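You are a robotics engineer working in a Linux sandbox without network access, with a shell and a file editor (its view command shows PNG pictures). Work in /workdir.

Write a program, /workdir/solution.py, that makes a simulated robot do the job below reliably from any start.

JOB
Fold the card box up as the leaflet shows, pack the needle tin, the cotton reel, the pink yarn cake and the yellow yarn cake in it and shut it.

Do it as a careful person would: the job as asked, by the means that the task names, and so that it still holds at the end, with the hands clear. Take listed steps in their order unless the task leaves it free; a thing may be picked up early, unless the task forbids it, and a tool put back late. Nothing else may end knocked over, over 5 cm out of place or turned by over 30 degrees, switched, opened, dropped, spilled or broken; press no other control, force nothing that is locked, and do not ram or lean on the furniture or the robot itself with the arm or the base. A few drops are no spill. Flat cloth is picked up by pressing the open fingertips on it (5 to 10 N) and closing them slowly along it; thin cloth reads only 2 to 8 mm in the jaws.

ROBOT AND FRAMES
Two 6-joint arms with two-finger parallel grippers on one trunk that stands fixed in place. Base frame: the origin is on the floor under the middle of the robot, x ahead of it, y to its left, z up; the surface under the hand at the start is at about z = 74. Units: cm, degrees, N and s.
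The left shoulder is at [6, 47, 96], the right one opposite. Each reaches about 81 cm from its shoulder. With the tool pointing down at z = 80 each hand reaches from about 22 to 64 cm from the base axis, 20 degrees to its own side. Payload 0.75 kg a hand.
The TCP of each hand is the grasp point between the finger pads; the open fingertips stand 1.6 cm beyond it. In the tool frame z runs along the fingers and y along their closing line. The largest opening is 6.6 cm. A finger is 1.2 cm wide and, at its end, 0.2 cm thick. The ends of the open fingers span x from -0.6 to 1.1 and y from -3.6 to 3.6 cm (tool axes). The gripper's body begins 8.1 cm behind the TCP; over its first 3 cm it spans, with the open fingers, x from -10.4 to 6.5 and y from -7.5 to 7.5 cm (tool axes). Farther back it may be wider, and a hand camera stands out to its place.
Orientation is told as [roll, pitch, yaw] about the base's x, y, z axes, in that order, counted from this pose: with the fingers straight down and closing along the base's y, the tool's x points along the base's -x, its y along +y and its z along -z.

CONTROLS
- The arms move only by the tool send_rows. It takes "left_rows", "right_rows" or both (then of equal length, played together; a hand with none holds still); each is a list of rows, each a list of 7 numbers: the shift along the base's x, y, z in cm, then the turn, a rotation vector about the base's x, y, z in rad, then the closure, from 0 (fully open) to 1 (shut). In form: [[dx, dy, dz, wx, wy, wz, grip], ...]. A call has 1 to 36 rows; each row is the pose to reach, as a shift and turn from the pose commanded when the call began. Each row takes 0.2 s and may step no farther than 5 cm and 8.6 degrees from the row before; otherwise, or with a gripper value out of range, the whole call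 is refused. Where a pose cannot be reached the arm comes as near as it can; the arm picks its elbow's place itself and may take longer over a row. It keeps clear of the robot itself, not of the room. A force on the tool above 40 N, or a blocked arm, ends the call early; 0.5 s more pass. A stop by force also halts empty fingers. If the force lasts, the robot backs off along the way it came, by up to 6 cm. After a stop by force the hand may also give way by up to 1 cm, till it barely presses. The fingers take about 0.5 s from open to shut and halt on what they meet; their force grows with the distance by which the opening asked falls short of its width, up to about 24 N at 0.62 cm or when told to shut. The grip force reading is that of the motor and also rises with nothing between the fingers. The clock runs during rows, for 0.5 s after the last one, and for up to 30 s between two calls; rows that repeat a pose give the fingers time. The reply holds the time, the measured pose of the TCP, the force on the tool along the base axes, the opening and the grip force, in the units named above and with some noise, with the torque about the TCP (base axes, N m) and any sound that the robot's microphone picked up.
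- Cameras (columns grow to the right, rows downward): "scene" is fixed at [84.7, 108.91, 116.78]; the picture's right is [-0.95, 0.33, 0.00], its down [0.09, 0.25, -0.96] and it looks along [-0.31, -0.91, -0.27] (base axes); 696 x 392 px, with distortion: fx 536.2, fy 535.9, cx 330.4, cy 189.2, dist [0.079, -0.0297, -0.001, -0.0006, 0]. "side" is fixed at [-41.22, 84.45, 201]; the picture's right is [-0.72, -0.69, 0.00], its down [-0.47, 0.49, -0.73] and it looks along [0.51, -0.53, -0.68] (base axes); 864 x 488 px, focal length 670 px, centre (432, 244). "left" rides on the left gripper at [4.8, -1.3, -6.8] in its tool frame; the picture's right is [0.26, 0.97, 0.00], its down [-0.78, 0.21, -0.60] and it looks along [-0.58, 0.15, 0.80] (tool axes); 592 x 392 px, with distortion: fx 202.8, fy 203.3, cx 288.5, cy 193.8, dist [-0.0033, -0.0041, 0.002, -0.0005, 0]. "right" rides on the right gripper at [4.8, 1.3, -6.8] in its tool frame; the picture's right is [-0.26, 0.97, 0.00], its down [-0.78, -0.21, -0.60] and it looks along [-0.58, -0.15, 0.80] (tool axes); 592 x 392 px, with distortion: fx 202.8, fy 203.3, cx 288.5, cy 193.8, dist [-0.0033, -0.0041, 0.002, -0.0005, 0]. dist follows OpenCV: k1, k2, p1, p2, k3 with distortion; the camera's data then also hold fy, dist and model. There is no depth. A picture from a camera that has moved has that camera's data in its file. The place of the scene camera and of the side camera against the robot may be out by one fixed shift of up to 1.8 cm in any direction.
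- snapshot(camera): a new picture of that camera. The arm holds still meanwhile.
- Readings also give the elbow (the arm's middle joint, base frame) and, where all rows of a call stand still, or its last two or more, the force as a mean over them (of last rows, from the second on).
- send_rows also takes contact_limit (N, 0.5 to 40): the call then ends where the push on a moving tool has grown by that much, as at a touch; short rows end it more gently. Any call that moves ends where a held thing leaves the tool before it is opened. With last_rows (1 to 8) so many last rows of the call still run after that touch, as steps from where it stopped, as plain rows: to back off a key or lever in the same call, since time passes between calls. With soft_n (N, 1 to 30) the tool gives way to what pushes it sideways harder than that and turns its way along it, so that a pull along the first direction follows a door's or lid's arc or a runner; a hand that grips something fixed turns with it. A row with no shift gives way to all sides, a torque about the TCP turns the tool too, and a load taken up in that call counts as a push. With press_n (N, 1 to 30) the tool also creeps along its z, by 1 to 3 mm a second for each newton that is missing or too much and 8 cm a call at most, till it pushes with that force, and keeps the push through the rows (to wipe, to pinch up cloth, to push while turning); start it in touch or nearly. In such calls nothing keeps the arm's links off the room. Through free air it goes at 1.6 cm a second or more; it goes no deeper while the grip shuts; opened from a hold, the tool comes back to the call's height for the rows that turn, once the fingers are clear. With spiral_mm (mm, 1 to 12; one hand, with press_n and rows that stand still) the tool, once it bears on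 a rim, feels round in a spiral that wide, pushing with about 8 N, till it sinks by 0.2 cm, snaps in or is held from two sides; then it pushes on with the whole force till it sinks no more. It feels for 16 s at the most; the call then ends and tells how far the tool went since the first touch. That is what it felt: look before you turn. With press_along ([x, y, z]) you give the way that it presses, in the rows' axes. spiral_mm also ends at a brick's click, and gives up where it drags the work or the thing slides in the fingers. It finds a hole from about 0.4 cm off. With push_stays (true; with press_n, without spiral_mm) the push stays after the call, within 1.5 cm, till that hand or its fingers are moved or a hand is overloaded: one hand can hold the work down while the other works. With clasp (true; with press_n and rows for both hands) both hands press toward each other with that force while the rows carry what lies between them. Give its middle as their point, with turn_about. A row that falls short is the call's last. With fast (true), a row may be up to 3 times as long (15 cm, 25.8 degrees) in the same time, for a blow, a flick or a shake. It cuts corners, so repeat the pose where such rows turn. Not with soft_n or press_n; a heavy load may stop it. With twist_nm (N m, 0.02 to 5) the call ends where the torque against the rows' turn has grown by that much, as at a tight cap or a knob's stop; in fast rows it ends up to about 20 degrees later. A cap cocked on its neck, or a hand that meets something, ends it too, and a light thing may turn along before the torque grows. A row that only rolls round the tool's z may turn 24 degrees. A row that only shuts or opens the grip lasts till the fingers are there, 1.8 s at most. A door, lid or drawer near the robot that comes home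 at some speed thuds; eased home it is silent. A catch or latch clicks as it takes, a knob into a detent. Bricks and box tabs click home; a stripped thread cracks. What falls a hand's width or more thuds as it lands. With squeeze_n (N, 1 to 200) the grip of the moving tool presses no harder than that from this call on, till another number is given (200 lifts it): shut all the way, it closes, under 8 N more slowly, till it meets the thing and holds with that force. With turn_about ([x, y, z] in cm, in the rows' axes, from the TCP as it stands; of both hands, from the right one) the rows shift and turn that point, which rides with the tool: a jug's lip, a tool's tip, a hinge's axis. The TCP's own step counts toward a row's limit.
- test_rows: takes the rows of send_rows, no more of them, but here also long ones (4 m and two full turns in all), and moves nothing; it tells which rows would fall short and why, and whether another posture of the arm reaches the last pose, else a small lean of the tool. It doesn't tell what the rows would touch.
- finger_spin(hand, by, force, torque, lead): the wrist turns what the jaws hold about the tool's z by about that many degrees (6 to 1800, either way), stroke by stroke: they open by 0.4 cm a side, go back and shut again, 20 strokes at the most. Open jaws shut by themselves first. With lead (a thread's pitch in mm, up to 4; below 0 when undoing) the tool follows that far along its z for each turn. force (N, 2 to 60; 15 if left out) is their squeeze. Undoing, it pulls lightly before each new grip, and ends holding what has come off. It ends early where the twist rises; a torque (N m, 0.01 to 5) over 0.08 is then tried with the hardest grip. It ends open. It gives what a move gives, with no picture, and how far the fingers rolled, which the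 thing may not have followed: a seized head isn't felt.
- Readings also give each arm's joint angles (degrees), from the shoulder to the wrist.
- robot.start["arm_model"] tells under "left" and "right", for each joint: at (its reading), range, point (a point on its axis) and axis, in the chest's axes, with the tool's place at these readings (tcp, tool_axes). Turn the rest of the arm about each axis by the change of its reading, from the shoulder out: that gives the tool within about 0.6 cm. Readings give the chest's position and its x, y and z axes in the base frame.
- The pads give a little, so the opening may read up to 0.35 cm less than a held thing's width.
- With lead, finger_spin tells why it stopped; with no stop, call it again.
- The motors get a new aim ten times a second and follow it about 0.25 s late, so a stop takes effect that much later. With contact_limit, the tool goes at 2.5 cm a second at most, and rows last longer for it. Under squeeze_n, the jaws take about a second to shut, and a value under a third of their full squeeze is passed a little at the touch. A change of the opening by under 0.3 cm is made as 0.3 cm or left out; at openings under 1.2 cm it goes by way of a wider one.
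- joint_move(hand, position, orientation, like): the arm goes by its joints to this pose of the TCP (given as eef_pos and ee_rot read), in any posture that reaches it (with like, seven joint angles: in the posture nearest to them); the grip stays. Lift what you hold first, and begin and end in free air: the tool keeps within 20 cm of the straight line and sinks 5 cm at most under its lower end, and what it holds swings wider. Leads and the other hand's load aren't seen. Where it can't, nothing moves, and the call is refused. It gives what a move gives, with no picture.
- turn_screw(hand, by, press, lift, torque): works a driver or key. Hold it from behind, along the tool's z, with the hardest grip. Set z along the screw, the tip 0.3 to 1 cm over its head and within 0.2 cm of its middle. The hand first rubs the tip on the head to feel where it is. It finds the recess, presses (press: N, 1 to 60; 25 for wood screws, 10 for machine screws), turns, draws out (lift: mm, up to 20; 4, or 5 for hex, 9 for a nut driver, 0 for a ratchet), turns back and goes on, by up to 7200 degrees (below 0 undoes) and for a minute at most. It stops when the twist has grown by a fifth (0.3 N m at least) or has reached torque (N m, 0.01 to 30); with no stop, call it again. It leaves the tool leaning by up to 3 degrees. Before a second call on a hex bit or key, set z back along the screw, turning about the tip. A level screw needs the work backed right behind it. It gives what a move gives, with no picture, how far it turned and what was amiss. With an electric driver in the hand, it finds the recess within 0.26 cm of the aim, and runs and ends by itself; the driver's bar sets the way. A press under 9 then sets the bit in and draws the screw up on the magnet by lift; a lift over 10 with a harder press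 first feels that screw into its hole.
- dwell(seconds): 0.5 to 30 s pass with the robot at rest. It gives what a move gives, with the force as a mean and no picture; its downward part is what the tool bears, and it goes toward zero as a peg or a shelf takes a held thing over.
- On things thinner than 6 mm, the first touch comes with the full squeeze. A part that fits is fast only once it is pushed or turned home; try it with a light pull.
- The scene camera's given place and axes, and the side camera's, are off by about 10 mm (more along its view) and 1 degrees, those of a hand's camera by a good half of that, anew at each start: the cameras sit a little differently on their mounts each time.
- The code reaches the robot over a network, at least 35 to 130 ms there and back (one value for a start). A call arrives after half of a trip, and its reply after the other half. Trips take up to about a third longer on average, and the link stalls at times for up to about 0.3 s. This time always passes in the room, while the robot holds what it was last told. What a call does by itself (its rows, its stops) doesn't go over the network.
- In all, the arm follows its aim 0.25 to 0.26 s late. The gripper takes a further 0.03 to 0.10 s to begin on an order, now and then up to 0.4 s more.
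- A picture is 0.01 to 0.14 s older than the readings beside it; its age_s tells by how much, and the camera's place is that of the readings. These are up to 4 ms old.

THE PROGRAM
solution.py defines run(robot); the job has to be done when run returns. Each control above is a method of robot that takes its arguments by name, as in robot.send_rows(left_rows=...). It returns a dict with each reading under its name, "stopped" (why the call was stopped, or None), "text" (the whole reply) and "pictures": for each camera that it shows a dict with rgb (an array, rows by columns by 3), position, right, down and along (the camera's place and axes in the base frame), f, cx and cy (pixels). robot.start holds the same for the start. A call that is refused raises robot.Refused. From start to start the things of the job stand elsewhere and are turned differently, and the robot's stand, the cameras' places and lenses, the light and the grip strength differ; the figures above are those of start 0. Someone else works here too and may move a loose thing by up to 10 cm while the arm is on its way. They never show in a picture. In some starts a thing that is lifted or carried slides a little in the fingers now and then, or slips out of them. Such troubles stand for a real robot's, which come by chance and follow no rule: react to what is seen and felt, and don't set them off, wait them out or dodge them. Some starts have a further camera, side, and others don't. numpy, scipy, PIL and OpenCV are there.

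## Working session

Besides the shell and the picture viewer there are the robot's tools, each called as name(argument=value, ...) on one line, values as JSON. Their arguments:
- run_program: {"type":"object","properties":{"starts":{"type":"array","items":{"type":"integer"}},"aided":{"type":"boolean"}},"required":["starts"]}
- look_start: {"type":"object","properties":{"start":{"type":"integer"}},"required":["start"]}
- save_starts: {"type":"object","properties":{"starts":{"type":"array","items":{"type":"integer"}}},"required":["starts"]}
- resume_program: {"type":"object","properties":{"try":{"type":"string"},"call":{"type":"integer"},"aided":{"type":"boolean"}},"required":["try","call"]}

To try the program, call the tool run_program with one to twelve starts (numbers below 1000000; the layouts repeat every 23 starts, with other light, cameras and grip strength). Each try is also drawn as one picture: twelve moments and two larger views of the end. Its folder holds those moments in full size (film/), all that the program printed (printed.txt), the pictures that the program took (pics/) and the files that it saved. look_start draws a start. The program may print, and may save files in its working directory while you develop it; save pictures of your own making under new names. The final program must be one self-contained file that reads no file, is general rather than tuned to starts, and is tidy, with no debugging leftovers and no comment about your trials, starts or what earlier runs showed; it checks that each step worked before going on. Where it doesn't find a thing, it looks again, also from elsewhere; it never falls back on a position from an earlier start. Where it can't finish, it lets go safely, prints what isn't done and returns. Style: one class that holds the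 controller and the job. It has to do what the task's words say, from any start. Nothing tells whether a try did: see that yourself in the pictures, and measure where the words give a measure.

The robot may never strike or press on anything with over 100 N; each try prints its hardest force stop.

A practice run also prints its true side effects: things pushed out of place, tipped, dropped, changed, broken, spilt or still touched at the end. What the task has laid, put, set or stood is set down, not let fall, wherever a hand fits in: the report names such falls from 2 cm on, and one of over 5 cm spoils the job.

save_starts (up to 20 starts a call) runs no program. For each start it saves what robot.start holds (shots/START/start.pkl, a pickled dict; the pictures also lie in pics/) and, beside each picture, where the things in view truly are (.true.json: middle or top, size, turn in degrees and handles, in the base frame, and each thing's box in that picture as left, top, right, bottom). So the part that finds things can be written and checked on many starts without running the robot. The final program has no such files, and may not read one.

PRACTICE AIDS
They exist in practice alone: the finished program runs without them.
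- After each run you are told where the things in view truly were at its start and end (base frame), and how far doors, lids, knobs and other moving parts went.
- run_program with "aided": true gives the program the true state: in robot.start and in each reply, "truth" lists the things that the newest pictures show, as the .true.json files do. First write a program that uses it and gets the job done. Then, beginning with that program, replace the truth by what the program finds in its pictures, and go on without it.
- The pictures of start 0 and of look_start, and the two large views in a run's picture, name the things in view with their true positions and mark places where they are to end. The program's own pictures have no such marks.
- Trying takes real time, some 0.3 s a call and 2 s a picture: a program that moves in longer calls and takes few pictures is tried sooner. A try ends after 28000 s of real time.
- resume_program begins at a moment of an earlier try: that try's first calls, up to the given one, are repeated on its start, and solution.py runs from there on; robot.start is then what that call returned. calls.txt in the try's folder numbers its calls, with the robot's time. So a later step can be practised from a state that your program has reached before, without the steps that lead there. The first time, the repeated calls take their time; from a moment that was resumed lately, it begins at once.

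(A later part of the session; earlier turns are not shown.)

```bash
cd /workdir; grep -n "STEP 11" runs/093_start23/log.txt; awk '/STEP 11/{f=1} f' runs/093_start23/log.txt | cut -c1-230 | head -70
```

```text
378:[343 717s] STEP 11 fold the flap
[343 717s] STEP 11 fold the flap
[344 718s] travel:371<stand_by:382     
[345 721s] travel:374<stand_by:382     
[346 723s] travel:374<look:605     
[347 723s] LOOK ok=True share 0.90 n=200 sig [0.03 0.05 0.14] box [ 39.81 -11.63  73.83] err [-0.09 -0.03] yaw 0.6 err -0.4 back wall 24±0.3/24.7
[348 725s] travel:374<stand_by:382     
[349 729s] travel:374<done:1247  R[ 0.2 14.2  7.4] d[0.2 0.  0.3] F[2. 1. 4.] o0.0    
[350 732s] done:1248<until:778  R[ 0.2 17.4  0.8] d[ 0.2 -0.1  0.3] F[-7. -9. 21.] o0.0 lid=0.1   
[351 734s] travel:374<look:605  R[ 0.1 17.4  0.7] d[ 0.1 -0.1  0.2] F[-8. -9. 22.] o0.0    
[352 734s] LOOK ok=False share 0.57 n=58 sig [0.15 0.02 0.29] box [ 39.81 -11.63  73.83] err [-0.09 -0.93] yaw 0.6 err -0.4 flap 3±3.3/1.3
[352 734s] LOOK ok=False share 0.56 n=58 sig [0.15 0.02 0.29] box [ 41.   -13.    73.83] err [ 1.1 -2.3] yaw 3.6 err 2.6 flap 0±2.8/1.3
[353 736s] travel:374<look:605  R[ 0.2 17.5  0.7] d[ 0.2 -0.1  0.3] F[-8. -9. 22.] o0.0    
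[354 736s] LOOK ok=False share 0.57 n=58 sig [0.15 0.03 0.3 ] box [ 39.81 -11.63  73.83] err [-0.09 -0.93] yaw 0.6 err -0.4 flap 5±3.5/1.2
[354 736s] LOOK ok=False share 0.57 n=58 sig [0.15 0.02 0.3 ] box [ 41.   -13.    73.83] err [ 1.1 -2.3] yaw 3.6 err 2.6 flap 1±2.9/1.2
[355 738s] travel:374<look:605  R[ 0.2 17.5  0.7] d[ 0.2 -0.1  0.3] F[-7. -8. 23.] o0.0    
[356 738s] LOOK ok=True share 0.69 n=82 sig [0.1  0.19 0.26] box [ 39.67 -11.16  73.83] err [-0.23 -0.46] yaw 0.4 err -0.6 flap 36±4.8/1.2
[357 741s] travel:374<fold:1287  L[-0.  31.9  9.2] d[-0.  -0.2  0. ] F[ 2. -2.  3.] o6.61 R[ 0.2 17.   0.7] d[ 0.1 -0.1  0.3] F[-5. -7. 22.] o0.0    
[358 744s] fold:1296<until:781  L[ 0.1 31.4  3.1] d[ 0.1 -0.   0. ] F[ 7. -5. -5.] o6.61 R[ 0.2 17.   0.7] d[ 0.1 -0.1  0.2] F[-6. -7. 26.] o0.0    
[359 746s] fold:1297<until:781  L[-0.1 30.   4.9] d[-0.1 -0.8  0.7] F[ 1. -2.  3.] o6.61 R[ 0.2 17.   0.7] d[ 0.1 -0.   0.3] F[-1. -8. 25.] o0.0    
[360 749s] fold:1298<until:781  L[-0.7 25.7  4.5] d[-0.7 -1.   0.1] F[-7.  5.  3.] o5.02 R[ 0.2 17.   0.8] d[ 0.1 -0.   0.3] F[-3. -2. 23.] o0.0    
[361 753s] wait:360<fold:1299  L[-0.6 25.7  4.5] d[-0.6 -1.   0.2] F[-5.  4.  3.] o5.02 R[ 0.2 17.   0.8] d[ 0.1 -0.   0.3] F[-3. -2. 24.] o0.0    
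[362 755s] fold:1300<until:781  L[-0.1 35.   8.4] d[-0.1 -0.1  0.2] F[ 8. -4. -5.] o5.02 R[ 0.2 17.   0.8] d[ 0.1 -0.   0.3] F[-2. -2. 24.] o0.0    
[363 756s] travel:371<look:605  L[-0.1 35.1  9.1] d[-0.1  0.   0.1] F[-1.  1. -6.] o5.02 R[ 0.2 17.   0.8] d[ 0.1 -0.   0.3] F[-3. -1. 24.] o0.0    
[364 760s] travel:374<look:605  R[ 0.2 17.   0.8] d[ 0.1 -0.   0.3] F[-2. -1. 23.] o0.0    
[365 760s] LOOK ok=False share 0.51 n=56 sig [0.15 0.07 0.32] box [ 39.67 -11.16  73.83] err [-0.33 -0.46] yaw 0.4 err -0.6 flap 15±3.9/1.2
[365 760s] LOOK ok=False share 0.35 n=36 sig [0.18 0.32 0.42] box [41.   -9.   73.83] err [1.  1.7] yaw 3.4 err 2.4 flap 52±5.0/1.2
[366 762s] travel:374<look:605  R[ 0.2 17.   0.8] d[ 0.1 -0.   0.3] F[-2. -1. 24.] o0.0    
[367 762s] LOOK ok=False share 0.50 n=53 sig [0.15 0.07 0.31] box [ 39.67 -11.16  73.83] err [-0.33 -0.46] yaw 0.4 err -0.6 flap 15±3.9/1.2
[367 762s] LOOK ok=False share 0.35 n=36 sig [0.17 0.32 0.38] box [41.   -9.   73.83] err [1.  1.7] yaw 3.4 err 2.4 flap 56±5.0/1.2
[368 765s] travel:374<look:605  R[ 0.2 17.   0.8] d[ 0.1 -0.   0.3] F[-2. -1. 24.] o0.0    
[369 765s] LOOK ok=False share 0.64 n=82 sig [0.1  0.19 0.25] box [ 39.67 -11.16  73.83] err [-0.33 -0.46] yaw 0.4 err -0.6 flap 33±5.1/1.2
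[369 765s] LOOK ok=False share 0.52 n=65 sig [0.11 0.29 0.3 ] box [40.   -9.   73.83] err [0.  1.7] yaw 0.4 err -0.6 flap 63±4.4/1.2
[370 768s] travel:374<look:605  R[ 0.2 17.   0.8] d[ 0.1 -0.   0.3] F[-2. -1. 23.] o0.0    
[371 768s] LOOK ok=True share 0.78 n=60 sig [0.17 0.1  0.35] box [ 40.71 -11.29  73.83] err [ 0.71 -0.59] yaw 1.8 err 0.8 flap 35±3.3/1.2
[372 770s] travel:374<fold:1287  L[-0.  32.1  9.2] d[-0. -0.  0.] F[ 1. -1.  5.] o6.61 R[-0.4 17.2  0.8] d[ 0.1 -0.   0.3] F[-2. -2. 24.] o0.0    
[373 773s] fold:1296<until:781  L[ 0.  31.4  3.1] d[ 0. -0.  0.] F[ 8. -5. -5.] o6.61 R[-0.4 17.2  0.8] d[ 0.1 -0.   0.3] F[-3. -2. 24.] o0.0    
[374 775s] fold:1297<until:781  L[-0.1 29.9  4.7] d[-0.1 -0.9  0.5] F[ 1. -2.  4.] o6.61 R[-0.3 17.2  0.8] d[ 0.2 -0.   0.3] F[ 3. -4. 26.] o0.0    
[375 778s] fold:1298<until:781  L[-0.7 25.5  4.6] d[-0.7 -1.1  0.2] F[-6.  6.  3.] o5.02 R[-0.3 17.1  0.7] d[ 0.2 -0.1  0.3] F[-3. -1. 23.] o0.0    
[376 782s] wait:360<fold:1299  L[-0.7 25.4  4.6] d[-0.7 -1.2  0.3] F[-5.  5.  3.] o5.02 R[-0.3 17.1  0.7] d[ 0.2 -0.1  0.3] F[-1. -1. 22.] o0.0    
[377 784s] fold:1300<until:781  L[ 0.1 35.   8.4] d[ 0.1 -0.1  0.2] F[ 7. -4. -7.] o5.02 R[-0.3 17.1  0.7] d[ 0.2 -0.1  0.3] F[-3. -1. 22.] o0.0    
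[378 785s] travel:371<look:605  L[ 0.  35.1  9.2] d[0.  0.  0.2] F[ 1. -0. -6.] o5.02 R[-0.3 17.1  0.7] d[ 0.2 -0.1  0.3] F[-2. -1. 22.] o0.0    
[379 789s] travel:374<look:605  R[-0.3 17.1  0.7] d[ 0.2 -0.1  0.3] F[-2. -0. 23.] o0.0    
[380 789s] LOOK ok=False share 0.54 n=55 sig [0.16 0.08 0.32] box [ 40.71 -11.29  73.83] err [ 0.71 -0.59] yaw 1.8 err 0.8 flap 13±4.7/1.2
[380 789s] LOOK ok=False share 0.27 n=28 sig [0.22 0.45 0.58] box [41.   -9.   73.83] err [1.  1.7] yaw 4.8 err 3.8 flap 67±6.3/1.2
[381 791s] travel:374<look:605  R[-0.3 17.1  0.7] d[ 0.2 -0.1  0.3] F[-2. -0. 23.] o0.0    
[382 791s] LOOK ok=False share 0.59 n=57 sig [0.16 0.07 0.32] box [ 40.71 -11.29  73.83] err [ 0.71 -0.59] yaw 1.8 err 0.8 flap 11±4.5/1.2
[382 791s] LOOK ok=False share 0.25 n=27 sig [0.21 0.45 0.55] box [41.   -9.   73.83] err [1.  1.7] yaw 4.8 err 3.8 flap 68±6.2/1.2
[383 794s] travel:374<look:605  R[-0.3 17.2  0.8] d[ 0.2 -0.1  0.3] F[-1.  0. 23.] o0.0    
[384 794s] LOOK ok=True share 0.65 n=81 sig [0.1  0.21 0.26] box [ 39.52 -11.34  73.83] err [-0.48 -0.64] yaw 0.2 err -0.8 flap 32±6.5/1.2
[385 796s] travel:374<fold:1287  L[-0.  32.1  9.2] d[-0. -0. -0.] F[ 1. -1.  4.] o6.42 R[ 0.4 17.2  0.8] d[ 0.2 -0.   0.3] F[-2. -0. 22.] o0.0    
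[386 799s] fold:1296<until:781  L[-0.  31.4  3.2] d[-0.  -0.   0.1] F[ 7. -4. -6.] o6.42 R[ 0.4 17.2  0.8] d[ 0.2 -0.   0.3] F[-1.  1. 22.] o0.0    
[387 801s] fold:1297<until:781  L[-0.1 29.9  4.8] d[-0.1 -0.9  0.5] F[ 1. -2.  4.] o6.42 R[ 0.3 17.2  0.7] d[ 0.2 -0.   0.3] F[ 1. -6. 26.] o0.0    
[388 804s] fold:1298<until:781  L[-0.8 25.5  4.6] d[-0.8 -1.1  0.2] F[-7.  5.  4.] o5.02 R[ 0.3 17.2  0.7] d[ 0.2 -0.   0.3] F[-4. -2. 24.] o0.0    
[389 808s] wait:360<fold:1299  L[-0.7 25.5  4.6] d[-0.7 -1.2  0.2] F[-6.  4.  2.] o5.02 R[ 0.3 17.2  0.7] d[ 0.2 -0.   0.3] F[-3. -2. 24.] o0.0    
[390 811s] fold:1300<until:781  L[-0.1 35.   8.2] d[-0.1 -0.1 -0. ] F[ 8. -4. -5.] o5.02 R[ 0.3 17.2  0.7] d[ 0.2 -0.   0.3] F[-3. -2. 24.] o0.0    
[391 811s] travel:371<look:605  L[-0.1 35.   9.1] d[-0.1 -0.1  0.1] F[ 1. -0. -7.] o5.02 R[ 0.3 17.2  0.7] d[ 0.2 -0.   0.3] F[-3. -2. 24.] o0.0    
[392 815s] travel:374<look:605  R[ 0.3 17.2  0.7] d[ 0.1 -0.   0.3] F[-3. -2. 24.] o0.0    
[393 815s] LOOK ok=False share 0.55 n=57 sig [0.16 0.07 0.32] box [ 39.52 -11.34  73.83] err [-0.48 -0.64] yaw 0.2 err -0.8 flap 12±4.8/1.2
[393 815s] LOOK ok=False share 0.38 n=41 sig [0.16 0.27 0.37] box [41.   -9.   73.83] err [1.  1.7] yaw 3.2 err 2.2 flap 53±4.4/1.2
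[394 817s] travel:374<look:605  R[ 0.3 17.2  0.7] d[ 0.1 -0.   0.3] F[-4. -2. 23.] o0.0    
[395 817s] LOOK ok=False share 0.56 n=55 sig [0.15 0.07 0.31] box [ 39.52 -11.34  73.83] err [-0.48 -0.64] yaw 0.2 err -0.8 flap 14±4.3/1.2
[395 817s] LOOK ok=False share 0.38 n=42 sig [0.16 0.27 0.37] box [41.   -9.   73.83] err [1.  1.7] yaw 3.2 err 2.2 flap 51±4.5/1.2
[396 820s] travel:374<look:605  R[ 0.3 17.2  0.7] d[ 0.1 -0.   0.3] F[-2. -1. 24.] o0.0    
[397 820s] LOOK ok=True share 0.68 n=82 sig [0.1  0.18 0.26] box [ 39.64 -10.98  73.83] err [-0.36 -0.28] yaw 0.4 err -0.6 flap 40±4.2/1.1
[398 822s] travel:374<fold:1287  L[-0.  32.3  9.2] d[-0.   0.2 -0. ] F[ 1. -1.  4.] o6.54 R[ 0.3 16.9  0.8] d[0.2 0.  0.3] F[-2. -2. 23.] o0.0    
[399 826s] fold:1296<until:781  L[-0.  31.4  3.2] d[-0.  -0.1  0.1] F[ 8. -4. -6.] o6.54 R[ 0.3 16.9  0.8] d[0.2 0.  0.3] F[-2. -1. 24.] o0.0    
[400 827s] fold:1297<until:781  L[-0.1 29.8  4.8] d[-0.1 -1.   0.5] F[ 3. -2.  4.] o6.54 R[ 0.3 16.8  0.8] d[ 0.2 -0.   0.3] F[-1. -4. 24.] o0.0    
[401 830s] fold:1298<until:781  L[-0.8 25.6  4.6] d[-0.8 -1.1  0.3] F[-6.  5.  4.] o5.05 R[ 0.4 16.8  0.8] d[ 0.3 -0.1  0.3] F[-4. -3. 24.] o0.0    
[402 834s] wait:360<fold:1299  L[-0.8 25.5  4.7] d[-0.8 -1.2  0.3] F[-6.  5.  3.] o5.05 R[ 0.3 16.8  0.7] d[ 0.2 -0.1  0.2] F[-4. -2. 24.] o0.0    
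[403 837s] fold:1300<until:781  L[-0.1 35.2  8.1] d[-0.1  0.1 -0.1] F[ 8. -4. -6.] o5.05 R[ 0.3 16.8  0.7] d[ 0.2 -0.1  0.2] F[-3. -3. 24.] o0.0    
```

```bash
cd /workdir; awk '/STEP 1 /{f=1} f' runs/093_start29/log.txt | cut -c1-230 | head -50; grep -h WRIST runs/093_start*/log.txt | awk '{print $4}' | sed 's/:[0-9]*//g' | sort | uniq -c
```

```text
[38 57s] STEP 1 find the things
[38 57s] THING needle tin [(array([ 58.6, -46.3,  69.4]), np.float64(0.76)), (array([ 58.2, -46.1,  69. ]), np.float64(0.97))] ([58.7, -46.3, 74.9], -111.0)
[38 57s] THING needle tin [(array([ 58.7, -46.2,  68.1]), np.float64(1.21))] ([58.7, -46.3, 74.9], -111.0)
[38 57s] THING cotton reel [(array([ 24.2, -21.2,  78.8]), np.float64(0.77))] ([24.2, -21.4, 75.1], 126.0)
[38 57s] THING cotton reel [(array([ 24.2, -21.2, 134.1]), np.float64(0.34))] ([24.2, -21.4, 75.1], 126.0)
[38 57s] THING cotton reel [(array([ 24.2, -21.3,  90. ]), np.float64(0.41)), (array([ 24.3, -21. , 194.3]), np.float64(0.59))] ([24.2, -21.4, 75.1], 126.0)
[38 57s] THING pink yarn cake [(array([38.2, 36.9, 70.7]), np.float64(0.59))] ([38.4, 36.7, 75.2], 55.0)
[38 57s] THING pink yarn cake [(array([38.2, 37. , 96. ]), np.float64(0.49))] ([38.4, 36.7, 75.2], 55.0)
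[38 57s] THING pink yarn cake [(array([38.2, 36.8, 58.2]), np.float64(0.55))] ([38.4, 36.7, 75.2], 55.0)
[38 57s] THING pink yarn cake [(array([ 38.1,  36.7, 149. ]), np.float64(0.43))] ([38.4, 36.7, 75.2], 55.0)
[38 57s] THING pink yarn cake [(array([38.3, 36.9, 96.8]), np.float64(1.11))] ([38.4, 36.7, 75.2], 55.0)
[38 57s] THING yellow yarn cake [(array([ 56.9,  36.7, 171.3]), np.float64(0.5))] ([57.1, 36.7, 75.2], -28.0)
[38 57s] THING yellow yarn cake [(array([56.9, 36.9,  3.5]), np.float64(0.55))] ([57.1, 36.7, 75.2], -28.0)
[38 57s] THING yellow yarn cake [(array([57.1, 37.1,  0.8]), np.float64(1.36))] ([57.1, 36.7, 75.2], -28.0)
[38 57s] THING yellow yarn cake [(array([57. , 37.1, 96.3]), np.float64(0.69))] ([57.1, 36.7, 75.2], -28.0)
[38 57s] THING yellow yarn cake [(array([ 57. ,  36.8, -19.1]), np.float64(0.89))] ([57.1, 36.7, 75.2], -28.0)
[38 57s] THING yellow yarn cake [(array([ 56.8,  36.7, 165.4]), np.float64(1.08))] ([57.1, 36.7, 75.2], -28.0)
[38 57s] DONE 1 find the things box [43.94 -9.93 73.79] err [-0.06  0.07] yaw 171.1 err 0.1 
[38 57s] STEP 2 clear the work area
[40 67s] travel:374<sight_thing:1355  R[-18.   14.2   9.8] d[-0.3 -0.  -0.1] F[-3.  6.  1.] o6.59    
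[41 67s] THING cotton reel [] ([24.2, -21.4, 75.1], 126.0)
[42 71s] travel:374<stand_by:382  R[-18.   14.1   9.9] d[-0.2 -0.2  0. ] F[-3.  5.  1.] o6.59    
[43 73s] travel:374<stand_by:382     
[44 77s] travel:374<search_thing:867     
[45 77s] THING cotton reel [] ([24.2, -21.4, 75.1], 126.0)
[46 79s] travel:374<search_thing:867     
[47 79s] THING cotton reel [] ([24.2, -21.4, 75.1], 126.0)
[48 81s] travel:374<search_thing:867     
[49 81s] THING cotton reel [] ([24.2, -21.4, 75.1], 126.0)
[50 84s] travel:374<search_thing:867     
[51 84s] THING cotton reel [] ([24.2, -21.4, 75.1], 126.0)
[52 87s] travel:374<search_thing:867     
[53 87s] THING cotton reel [(array([ 24.2, -21.3, 127.2]), np.float64(0.38))] ([24.2, -21.4, 75.1], 126.0)
[54 90s] travel:374<stand_by:382     
[56 93s] travel:374<sight_thing:1355  R[-17.6  14.3   9.8] d[ 0.1 -0.  -0.1] F[-1.  5.  1.] o6.59    
[57 93s] THING cotton reel [] ([24.2, -21.4, 75.1], 126.0)
[58 95s] travel:374<stand_by:382     
[59 99s] travel:374<search_thing:867     
[60 99s] THING cotton reel [] ([24.2, -21.4, 75.1], 126.0)
[61 101s] travel:374<search_thing:867     
[62 101s] THING cotton reel [] ([24.2, -21.4, 75.1], 126.0)
[63 104s] travel:374<search_thing:867     
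[64 104s] THING cotton reel [] ([24.2, -21.4, 75.1], 126.0)
[65 106s] travel:374<search_thing:867     
[66 106s] THING cotton reel [] ([24.2, -21.4, 75.1], 126.0)
[67 109s] travel:374<search_thing:867     
[68 109s] THING cotton reel [(array([ 24.2, -21.3,  80.2]), np.float64(0.37))] ([24.2, -21.4, 75.1], 126.0)
[69 112s] travel:374<stand_by:382     
[71 115s] travel:374<sight_thing:1355  R[-17.8  14.3   9.9] d[-0. -0.  0.] F[-3.  6.  2.] o6.59    
[72 115s] THING cotton reel [] ([24.2, -21.4, 75.1], 126.0)
     28 act<until
      2 carry<act
      4 drag_blank<bring_box
      6 pick_up<act
      4 press<drag_blank
      3 travel<sight_thing
      2 travel<stand_by
     10 travel<tuck
     50 tuck<act
```

```bash
cd /workdir; python3 vw.py r 2 runs/093_start23/view352.pkl runs/093_start23/view356.pkl runs/093_start29/view041.pkl runs/093_start29/view053.pkl; cp v/m.png v/m1.png; python3 vw.py k 2 runs/093_start23/view352.pkl runs/093_start23/view356.pkl runs/093_start29/view041.pkl runs/093_start29/view053.pkl; grep -h WRIST runs/093_start*/log.txt | cut -c1-170 | awk 'NR%4==0'
```

```text
[67 111s] WRIST press:387<drag_blank:942 right j4 32.0 52.0 j5 12.0 20.0 now [ 42.  16. 121.  26.  22. -42.]
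[313 630s] WRIST act:1223<until:781 left j4 57.0 90.0 j5 38.0 44.0 now [  24.   37.  120.   91.   44. -147.]
[494 1019s] WRIST tuck:1458<act:1465 right j4 86.0 90.0 j5 43.0 45.0 now [  30.   27.  111.   85.   45. -126.]
[74 118s] WRIST drag_blank:948<bring_box:927 right j4 9.0 28.0 j5 9.0 22.0 now [ 51.  27. 122.  25.  10. -32.]
[478 960s] WRIST tuck:1447<act:1465 right j4 90.0 93.0 j5 48.0 49.0 now [  27.   33.  114.   88.   49. -138.]
[485 983s] WRIST tuck:1460<act:1465 right j4 82.0 89.0 j5 47.0 51.0 now [  32.   35.  108.   90.   46. -132.]
[464 943s] WRIST travel:374<sight_thing:1355 left j4 -6.0 -6.0 j5 -9.0 64.0 now [ 29.   9. 102.  -6.  68. -63.]
[475 963s] WRIST pick_up:1370<act:1407 left j4 -6.0 -6.0 j5 -8.0 -6.0 now [ 24.  32. 107.  -6.  -8.  -0.]
[489 993s] WRIST travel:374<tuck:1446 right j4 12.0 92.0 j5 49.0 77.0 now [ 44.  29.  74.   4.  78. -46.]
[496 1017s] WRIST tuck:1459<act:1465 right j4 91.0 93.0 j5 45.0 45.0 now [  31.   33.  106.   91.   45. -129.]
[486 1000s] WRIST travel:374<tuck:1446 left j4 8.0 88.0 j5 49.0 82.0 now [ 46.  28.  71.  -1.  83. -44.]
[493 1025s] WRIST tuck:1459<act:1465 left j4 87.0 89.0 j5 45.0 46.0 now [  33.   34.  106.   86.   45. -128.]
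[259 531s] WRIST act:1127<until:781 right j4 36.0 81.0 j5 41.0 48.0 now [ 25.  27. 115.  62.  38. -23.]
[464 957s] WRIST pick_up:1370<act:1407 right j4 1.0 1.0 j5 -13.0 -13.0 now [ 25.  26. 119.  -0. -13.   2.]
[513 1052s] WRIST travel:374<tuck:1446 right j4 9.0 92.0 j5 48.0 77.0 now [ 46.  28.  75.   1.  77. -42.]
[520 1076s] WRIST tuck:1459<act:1465 right j4 91.0 93.0 j5 44.0 44.0 now [  33.   33.  108.   91.   43. -129.]
[471 988s] WRIST travel:374<tuck:1446 right j4 5.0 87.0 j5 45.0 75.0 now [ 48.  29.  74.  -3.  75. -41.]
[478 1013s] WRIST tuck:1459<act:1465 right j4 85.0 88.0 j5 41.0 42.0 now [  34.   33.  107.   85.   41. -126.]
[450 918s] WRIST travel:374<tuck:1446 right j4 10.0 90.0 j5 50.0 79.0 now [ 45.  29.  74.   1.  80. -46.]
[457 942s] WRIST tuck:1459<act:1465 right j4 89.0 91.0 j5 46.0 47.0 now [  32.   34.  106.   88.   46. -129.]
[303 614s] WRIST act:1223<until:781 left j4 56.0 90.0 j5 38.0 44.0 now [  24.   36.  121.   91.   44. -148.]
[484 999s] WRIST tuck:1458<act:1465 right j4 87.0 91.0 j5 46.0 48.0 now [  28.   27.  111.   87.   48. -122.]
[340 653s] WRIST act:1223<until:781 left j4 60.0 93.0 j5 40.0 46.0 now [  23.   37.  119.   94.   45. -147.]
[520 1027s] WRIST tuck:1457<act:1465 right j4 81.0 92.0 j5 49.0 51.0 now [  30.   39.  109.   93.   48. -143.]
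[54 92s] WRIST press:387<drag_blank:942 left j4 36.0 61.0 j5 11.0 19.0 now [ 52.  13. 125.  28.  21. -48.]
[450 954s] WRIST travel:374<tuck:1446 right j4 3.0 84.0 j5 45.0 73.0 now [ 48.  29.  74.  -5.  74. -43.]
[457 978s] WRIST tuck:1459<act:1465 right j4 83.0 85.0 j5 41.0 41.0 now [  35.   34.  106.   82.   41. -126.]
```

View /workdir/v/m1.png

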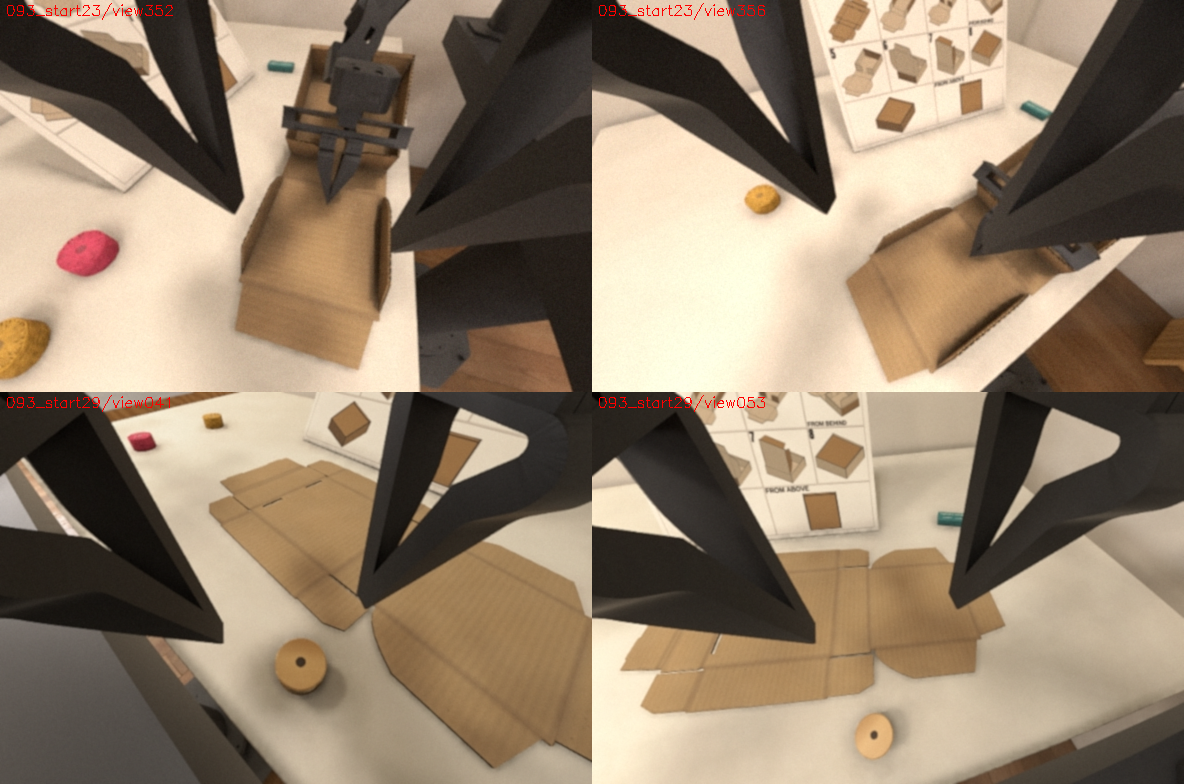

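View /workdir/v/m.png

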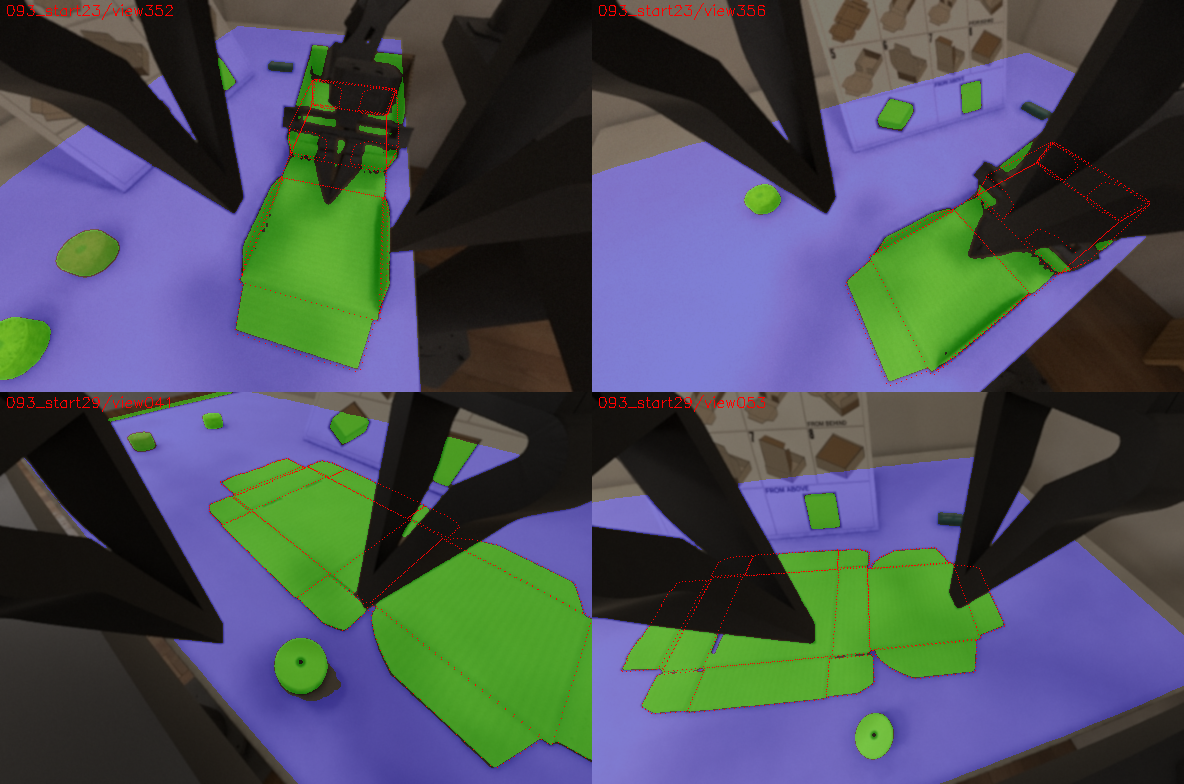

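```bash
cd /workdir; cat vw.py; cat t_g.py; grep -h "LOOK.*flap" runs/093_start*/log.txt runs/088_start*/log.txt | grep -v "^\[\(3[5-9].\|4[0-4].\) [789]..s\] LOOK ok=False" | cut -c1-160 | head -70
```

```text
import sys,pickle,glob
from main import *
np.set_printoptions(precision=2,suppress=True,linewidth=200)
def loadview(f):
    d=pickle.load(open(f,'rb'));p=BoxPacker.__new__(BoxPacker);p.tints={};p.__dict__.update(d['state']);pic=dict(d['pic']);pic['rgb']=cv2.imdecode(pic['rgb'],1)
    p.rgb=pic['rgb'];p.T=d['truth'];p.where=d['where'];p.file=f
    return p,p.read_picture(d['hand'],pic)
KEYS={'flap':'lid flap'}
def tname(p,n):
    if isinstance(n,str): return 'card box '+KEYS.get(n,n)
    return f"card box {'right' if n[1]*p.mirror>0 else 'left'} {'lid wing' if n[0]=='wing' else n[0]}"
def true_angles(p): return {n:p.T.get(tname(p,n),{}).get('now',0) for n in PANELS}
def draw(p,v,angles=None,kinds=False):
    im=p.rgb[:,:,::-1].copy()
    if kinds: im=(im*0.5+np.where(v.kinds[...,None]>0,(0,100,0),np.where(v.kinds[...,None]<0,(100,0,0),(0,0,0)))).astype(np.uint8)
    if angles is not None:
        for part in p.shape(angles).values():
            for x,y in p.pixels(v,p.origin+part.rim@p.axes.T):
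                if 0<x<591 and 0<y<391: im[int(y+.5),int(x+.5)]=(0,0,255)
    im=im[::-1,::-1].copy();cv2.putText(im,p.file[5:-4],(5,15),0,0.5,(0,0,255),1);return im
def sheet(ims,cols,out='v/m.png',sc=1):
    while len(ims)%cols: ims.append(ims[0]*0)
    im=np.vstack([np.hstack(ims[i:i+cols]) for i in range(0,len(ims),cols)]);cv2.imwrite(out,cv2.resize(im,None,fx=sc,fy=sc,interpolation=cv2.INTER_AREA if sc<1 else cv2.INTER_CUBIC))
if __name__=='__main__':
    mode=sys.argv[1];ims=[]
    for f in sys.argv[3:]:
        p,v=loadview(f)
        if 'r' in mode: ims.append(draw(p,v))
        if 'k' in mode: ims.append(draw(p,v,true_angles(p) if 't' in mode else p.angles,True))
        if 'o' in mode: ims.append(draw(p,v,true_angles(p) if 't' in mode else p.angles))
    sheet(ims,int(sys.argv[2]))
from vw import *
p,v=loadview(sys.argv[1]); name=sys.argv[2]; hand=v.hand
print('readings',v.joints,'goal',p.goal[hand])
p.within_reach=lambda h,w: True
for pl in (p.places[name],p.find_thing(v,name)[0][0]):
    p.places[name]=pl; w=p.grasp(hand,name)
    print(pl,[p.joints_for(hand,w.tip-b*w.tool[:,2],w.tool).round() for b in (9,3,0)], w.tool[:,2], w.tool[:,0])
[356 738s] LOOK ok=True share 0.69 n=82 sig [0.1  0.19 0.26] box [ 39.67 -11.16  73.83] err [-0.23 -0.46] yaw 0.4 err -0.6 flap 36±4.8/1.2
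[371 768s] LOOK ok=True share 0.78 n=60 sig [0.17 0.1  0.35] box [ 40.71 -11.29  73.83] err [ 0.71 -0.59] yaw 1.8 err 0.8 flap 35±3.3/1.2
[384 794s] LOOK ok=True share 0.65 n=81 sig [0.1  0.21 0.26] box [ 39.52 -11.34  73.83] err [-0.48 -0.64] yaw 0.2 err -0.8 flap 32±6.5/1.2
[397 820s] LOOK ok=True share 0.68 n=82 sig [0.1  0.18 0.26] box [ 39.64 -10.98  73.83] err [-0.36 -0.28] yaw 0.4 err -0.6 flap 40±4.2/1.1
[410 846s] LOOK ok=True share 0.65 n=82 sig [0.1  0.18 0.25] box [ 39.64 -11.16  73.83] err [-0.36 -0.46] yaw 0.4 err -0.6 flap 35±4.6/1.1
[423 872s] LOOK ok=True share 0.66 n=82 sig [0.1  0.19 0.26] box [ 39.6  -11.19  73.83] err [-0.4  -0.59] yaw 0.3 err -0.7 flap 35±4.8/1.1
[436 899s] LOOK ok=True share 0.66 n=81 sig [0.1  0.2  0.27] box [ 39.72 -10.92  73.83] err [-0.28 -0.32] yaw 0.4 err -0.6 flap 41±4.3/1.1
[449 926s] LOOK ok=True share 0.68 n=81 sig [0.1  0.21 0.27] box [ 39.62 -10.87  73.83] err [-0.38 -0.27] yaw 0.5 err -0.5 flap 41±4.6/1.0
[391 805s] LOOK ok=True share 0.88 n=93 sig [0.11 0.02 0.24] box [ 39.16 -11.84  73.81] err [-0.44 -0.54] yaw -1.4 err 0.6 flap 4±3.5/1.2
[403 837s] LOOK ok=True share 0.91 n=89 sig [0.11 0.08 0.25] box [ 39.28 -11.82  73.82] err [-0.32 -0.52] yaw -1.2 err 0.8 flap 74±1.1/74.5
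[380 770s] LOOK ok=True share 0.98 n=90 sig [0.13 0.03 0.28] box [ 39.43 -11.83  73.58] err [ 0.53 -0.03] yaw 0.0 err 1.0 flap 0±3.3/1.2
[392 802s] LOOK ok=True share 0.96 n=85 sig [0.15 0.1  0.33] box [ 39.41 -11.81  73.58] err [ 0.51 -0.01] yaw -0.1 err 0.9 flap 72±1.3/74.1
[384 791s] LOOK ok=True share 0.90 n=95 sig [0.12 0.03 0.26] box [ 39.42 -11.99  73.74] err [ 0.32 -0.89] yaw -0.2 err 0.8 flap 6±3.6/1.2
[396 823s] LOOK ok=True share 0.96 n=116 sig [0.13 0.03 0.3 ] box [ 39.47 -11.66  73.74] err [ 0.37 -0.56] yaw -0.1 err 0.9 flap 81±1.3/75.0
[380 794s] LOOK ok=True share 0.78 n=103 sig [0.09 0.1  0.22] box [39.97 11.77 73.88] err [0.37 0.37] yaw -179.9 err 0.1 flap 21±4.5/1.2
[396 830s] LOOK ok=True share 0.76 n=84 sig [0.1  0.12 0.24] box [40.13 11.88 73.88] err [0.53 0.48] yaw 180.0 err -0.0 flap 73±2.1/72.8
[416 859s] LOOK ok=True share 0.85 n=82 sig [0.13 0.02 0.27] box [ 39.33 -11.81  73.57] err [ 0.23 -0.91] yaw -0.6 err 0.4 flap 3±3.5/1.2
[428 891s] LOOK ok=True share 0.85 n=78 sig [0.13 0.08 0.27] box [ 39.32 -11.68  73.57] err [ 0.22 -0.78] yaw -0.6 err 0.4 flap 74±1.1/74.0
[374 793s] LOOK ok=True share 0.87 n=91 sig [0.11 0.02 0.23] box [ 39.53 -11.49  73.87] err [-0.37 -0.59] yaw -0.4 err -0.4 flap 3±3.3/1.3
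[386 825s] LOOK ok=True share 0.86 n=87 sig [0.11 0.09 0.24] box [ 39.62 -11.5   73.87] err [-0.28 -0.5 ] yaw -0.3 err -0.3 flap 74±1.2/74.5
[353 733s] LOOK ok=True share 0.97 n=89 sig [0.13 0.03 0.28] box [ 40.01 -11.78  73.73] err [ 1.11 -0.58] yaw 0.2 err 1.2 flap 1±3.5/1.3
[365 764s] LOOK ok=True share 0.95 n=81 sig [0.15 0.09 0.34] box [ 39.84 -11.73  73.73] err [ 0.94 -0.53] yaw -0.0 err 1.0 flap 75±1.1/75.2
[381 786s] LOOK ok=True share 0.84 n=85 sig [0.12 0.02 0.25] box [ 40.09 -11.98  74.  ] err [ 0.59 -0.68] yaw 0.2 err 0.2 flap 3±3.8/1.3
[393 818s] LOOK ok=True share 0.85 n=81 sig [0.12 0.1  0.27] box [ 40.08 -11.93  74.  ] err [ 0.58 -0.63] yaw 0.1 err 0.1 flap 74±1.3/73.9
[418 824s] LOOK ok=True share 0.85 n=86 sig [0.12 0.02 0.24] box [ 40.2  -11.68  73.87] err [ 0.8  -0.48] yaw 0.5 err 0.5 flap 3±3.7/1.3
[430 856s] LOOK ok=True share 0.86 n=82 sig [0.13 0.11 0.28] box [ 40.13 -11.69  73.87] err [ 0.73 -0.49] yaw 0.5 err 0.5 flap 73±1.4/74.6
[353 757s] LOOK ok=True share 0.85 n=93 sig [0.12 0.02 0.24] box [ 39.35 -12.11  73.79] err [-0.55 -1.21] yaw -0.4 err -0.4 flap 6±3.1/1.3
[365 790s] LOOK ok=True share 0.78 n=78 sig [0.11 0.1  0.24] box [ 39.23 -12.01  73.79] err [-0.67 -1.11] yaw -0.4 err -0.4 flap 75±1.2/74.6
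[351 714s] LOOK ok=True share 0.87 n=80 sig [0.12 0.02 0.25] box [ 39.6  -11.91  73.68] err [ 0.   -0.71] yaw -0.0 err -0.0 flap 2±3.1/1.3
[363 746s] LOOK ok=True share 0.81 n=73 sig [0.14 0.09 0.3 ] box [ 39.5  -11.93  73.68] err [-0.1  -0.73] yaw -0.1 err -0.1 flap 73±1.2/74.0
[332 706s] LOOK ok=True share 0.94 n=99 sig [0.11 0.03 0.24] box [ 39.47 -12.08  73.72] err [-0.13 -0.28] yaw -0.1 err 0.9 flap 4±3.5/1.3
[344 738s] LOOK ok=True share 0.97 n=96 sig [0.11 0.08 0.25] box [ 39.41 -12.06  73.72] err [-0.19 -0.26] yaw -0.1 err 0.9 flap 73±1.1/72.8
[360 772s] LOOK ok=True share 0.68 n=90 sig [0.09 0.04 0.22] box [ 38.9  -11.82  73.68] err [0.1  0.08] yaw -0.9 err 0.1 flap 0±4.5/1.2
[376 809s] LOOK ok=True share 0.67 n=84 sig [0.1  0.21 0.26] box [ 39.06 -12.42  73.68] err [ 0.26 -0.52] yaw -0.4 err 0.6 flap 66±2.9/73.8
[348 751s] LOOK ok=True share 0.83 n=81 sig [0.13 0.02 0.26] box [ 39.2  -11.78  73.63] err [-0.4  -0.98] yaw -1.0 err 0.0 flap 3±3.5/1.2
[360 784s] LOOK ok=True share 0.84 n=76 sig [0.13 0.09 0.27] box [ 39.28 -11.81  73.63] err [-0.32 -1.01] yaw -0.9 err 0.1 flap 74±1.2/74.2
[341 720s] LOOK ok=True share 0.99 n=94 sig [0.12 0.02 0.26] box [ 39.49 -11.94  73.97] err [ 0.39 -1.44] yaw -0.6 err -0.6 flap 2±3.5/1.3
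[353 752s] LOOK ok=True share 0.98 n=85 sig [0.13 0.08 0.29] box [ 39.49 -11.98  73.97] err [ 0.29 -1.48] yaw -0.6 err -0.6 flap 74±1.0/74.9
[324 693s] LOOK ok=True share 0.84 n=87 sig [0.13 0.03 0.27] box [ 39.46 -12.04  73.81] err [ 0.06 -1.14] yaw -0.5 err 0.5 flap 5±3.5/1.3
[336 725s] LOOK ok=True share 0.84 n=78 sig [0.14 0.09 0.3 ] box [ 39.3  -11.97  73.81] err [-0.1  -1.07] yaw -0.7 err 0.3 flap 75±1.1/75.0
[334 688s] LOOK ok=True share 0.97 n=96 sig [0.11 0.03 0.24] box [ 39.68 -12.14  73.75] err [ 0.18 -1.04] yaw -0.5 err -0.5 flap 6±3.9/1.3
[346 719s] LOOK ok=True share 0.99 n=91 sig [0.11 0.08 0.25] box [ 39.67 -12.03  73.75] err [ 0.17 -0.93] yaw -0.4 err -0.4 flap 75±1.0/74.9
[341 716s] LOOK ok=True share 0.89 n=88 sig [0.12 0.03 0.26] box [39.   11.78 73.69] err [0.2  0.68] yaw -179.1 err -0.1 flap -0±3.1/1.3
[353 748s] LOOK ok=True share 0.93 n=70 sig [0.15 0.08 0.33] box [38.99 11.86 73.69] err [0.19 0.76] yaw -179.2 err -0.2 flap 73±1.4/73.3
[337 720s] LOOK ok=True share 0.78 n=76 sig [0.13 0.03 0.27] box [40.13 11.64 73.97] err [0.93 0.44] yaw 179.8 err -1.2 flap -0±3.1/1.3
[349 752s] LOOK ok=True share 0.78 n=54 sig [0.17 0.1  0.37] box [40.14 11.6  73.97] err [0.84 0.4 ] yaw 179.6 err -0.4 flap 74±1.7/74.0
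[313 666s] LOOK ok=True share 0.87 n=90 sig [0.11 0.02 0.24] box [ 39.34 -11.75  73.92] err [ 0.14 -0.85] yaw -0.7 err -0.7 flap 4±3.7/1.2
[325 697s] LOOK ok=True share 0.84 n=83 sig [0.11 0.09 0.25] box [ 39.41 -11.83  73.92] err [ 0.21 -0.93] yaw -0.6 err -0.6 flap 73±1.1/74.2
[338 739s] LOOK ok=True share 0.93 n=96 sig [0.11 0.03 0.24] box [ 39.07 -11.71  73.51] err [ 0.07 -0.91] yaw -1.8 err -0.8 flap 5±3.7/1.3
[350 772s] LOOK ok=True share 0.91 n=89 sig [0.12 0.08 0.26] box [ 39.1  -11.74  73.51] err [ 0.1  -0.94] yaw -1.8 err -0.8 flap 74±1.0/74.7
```

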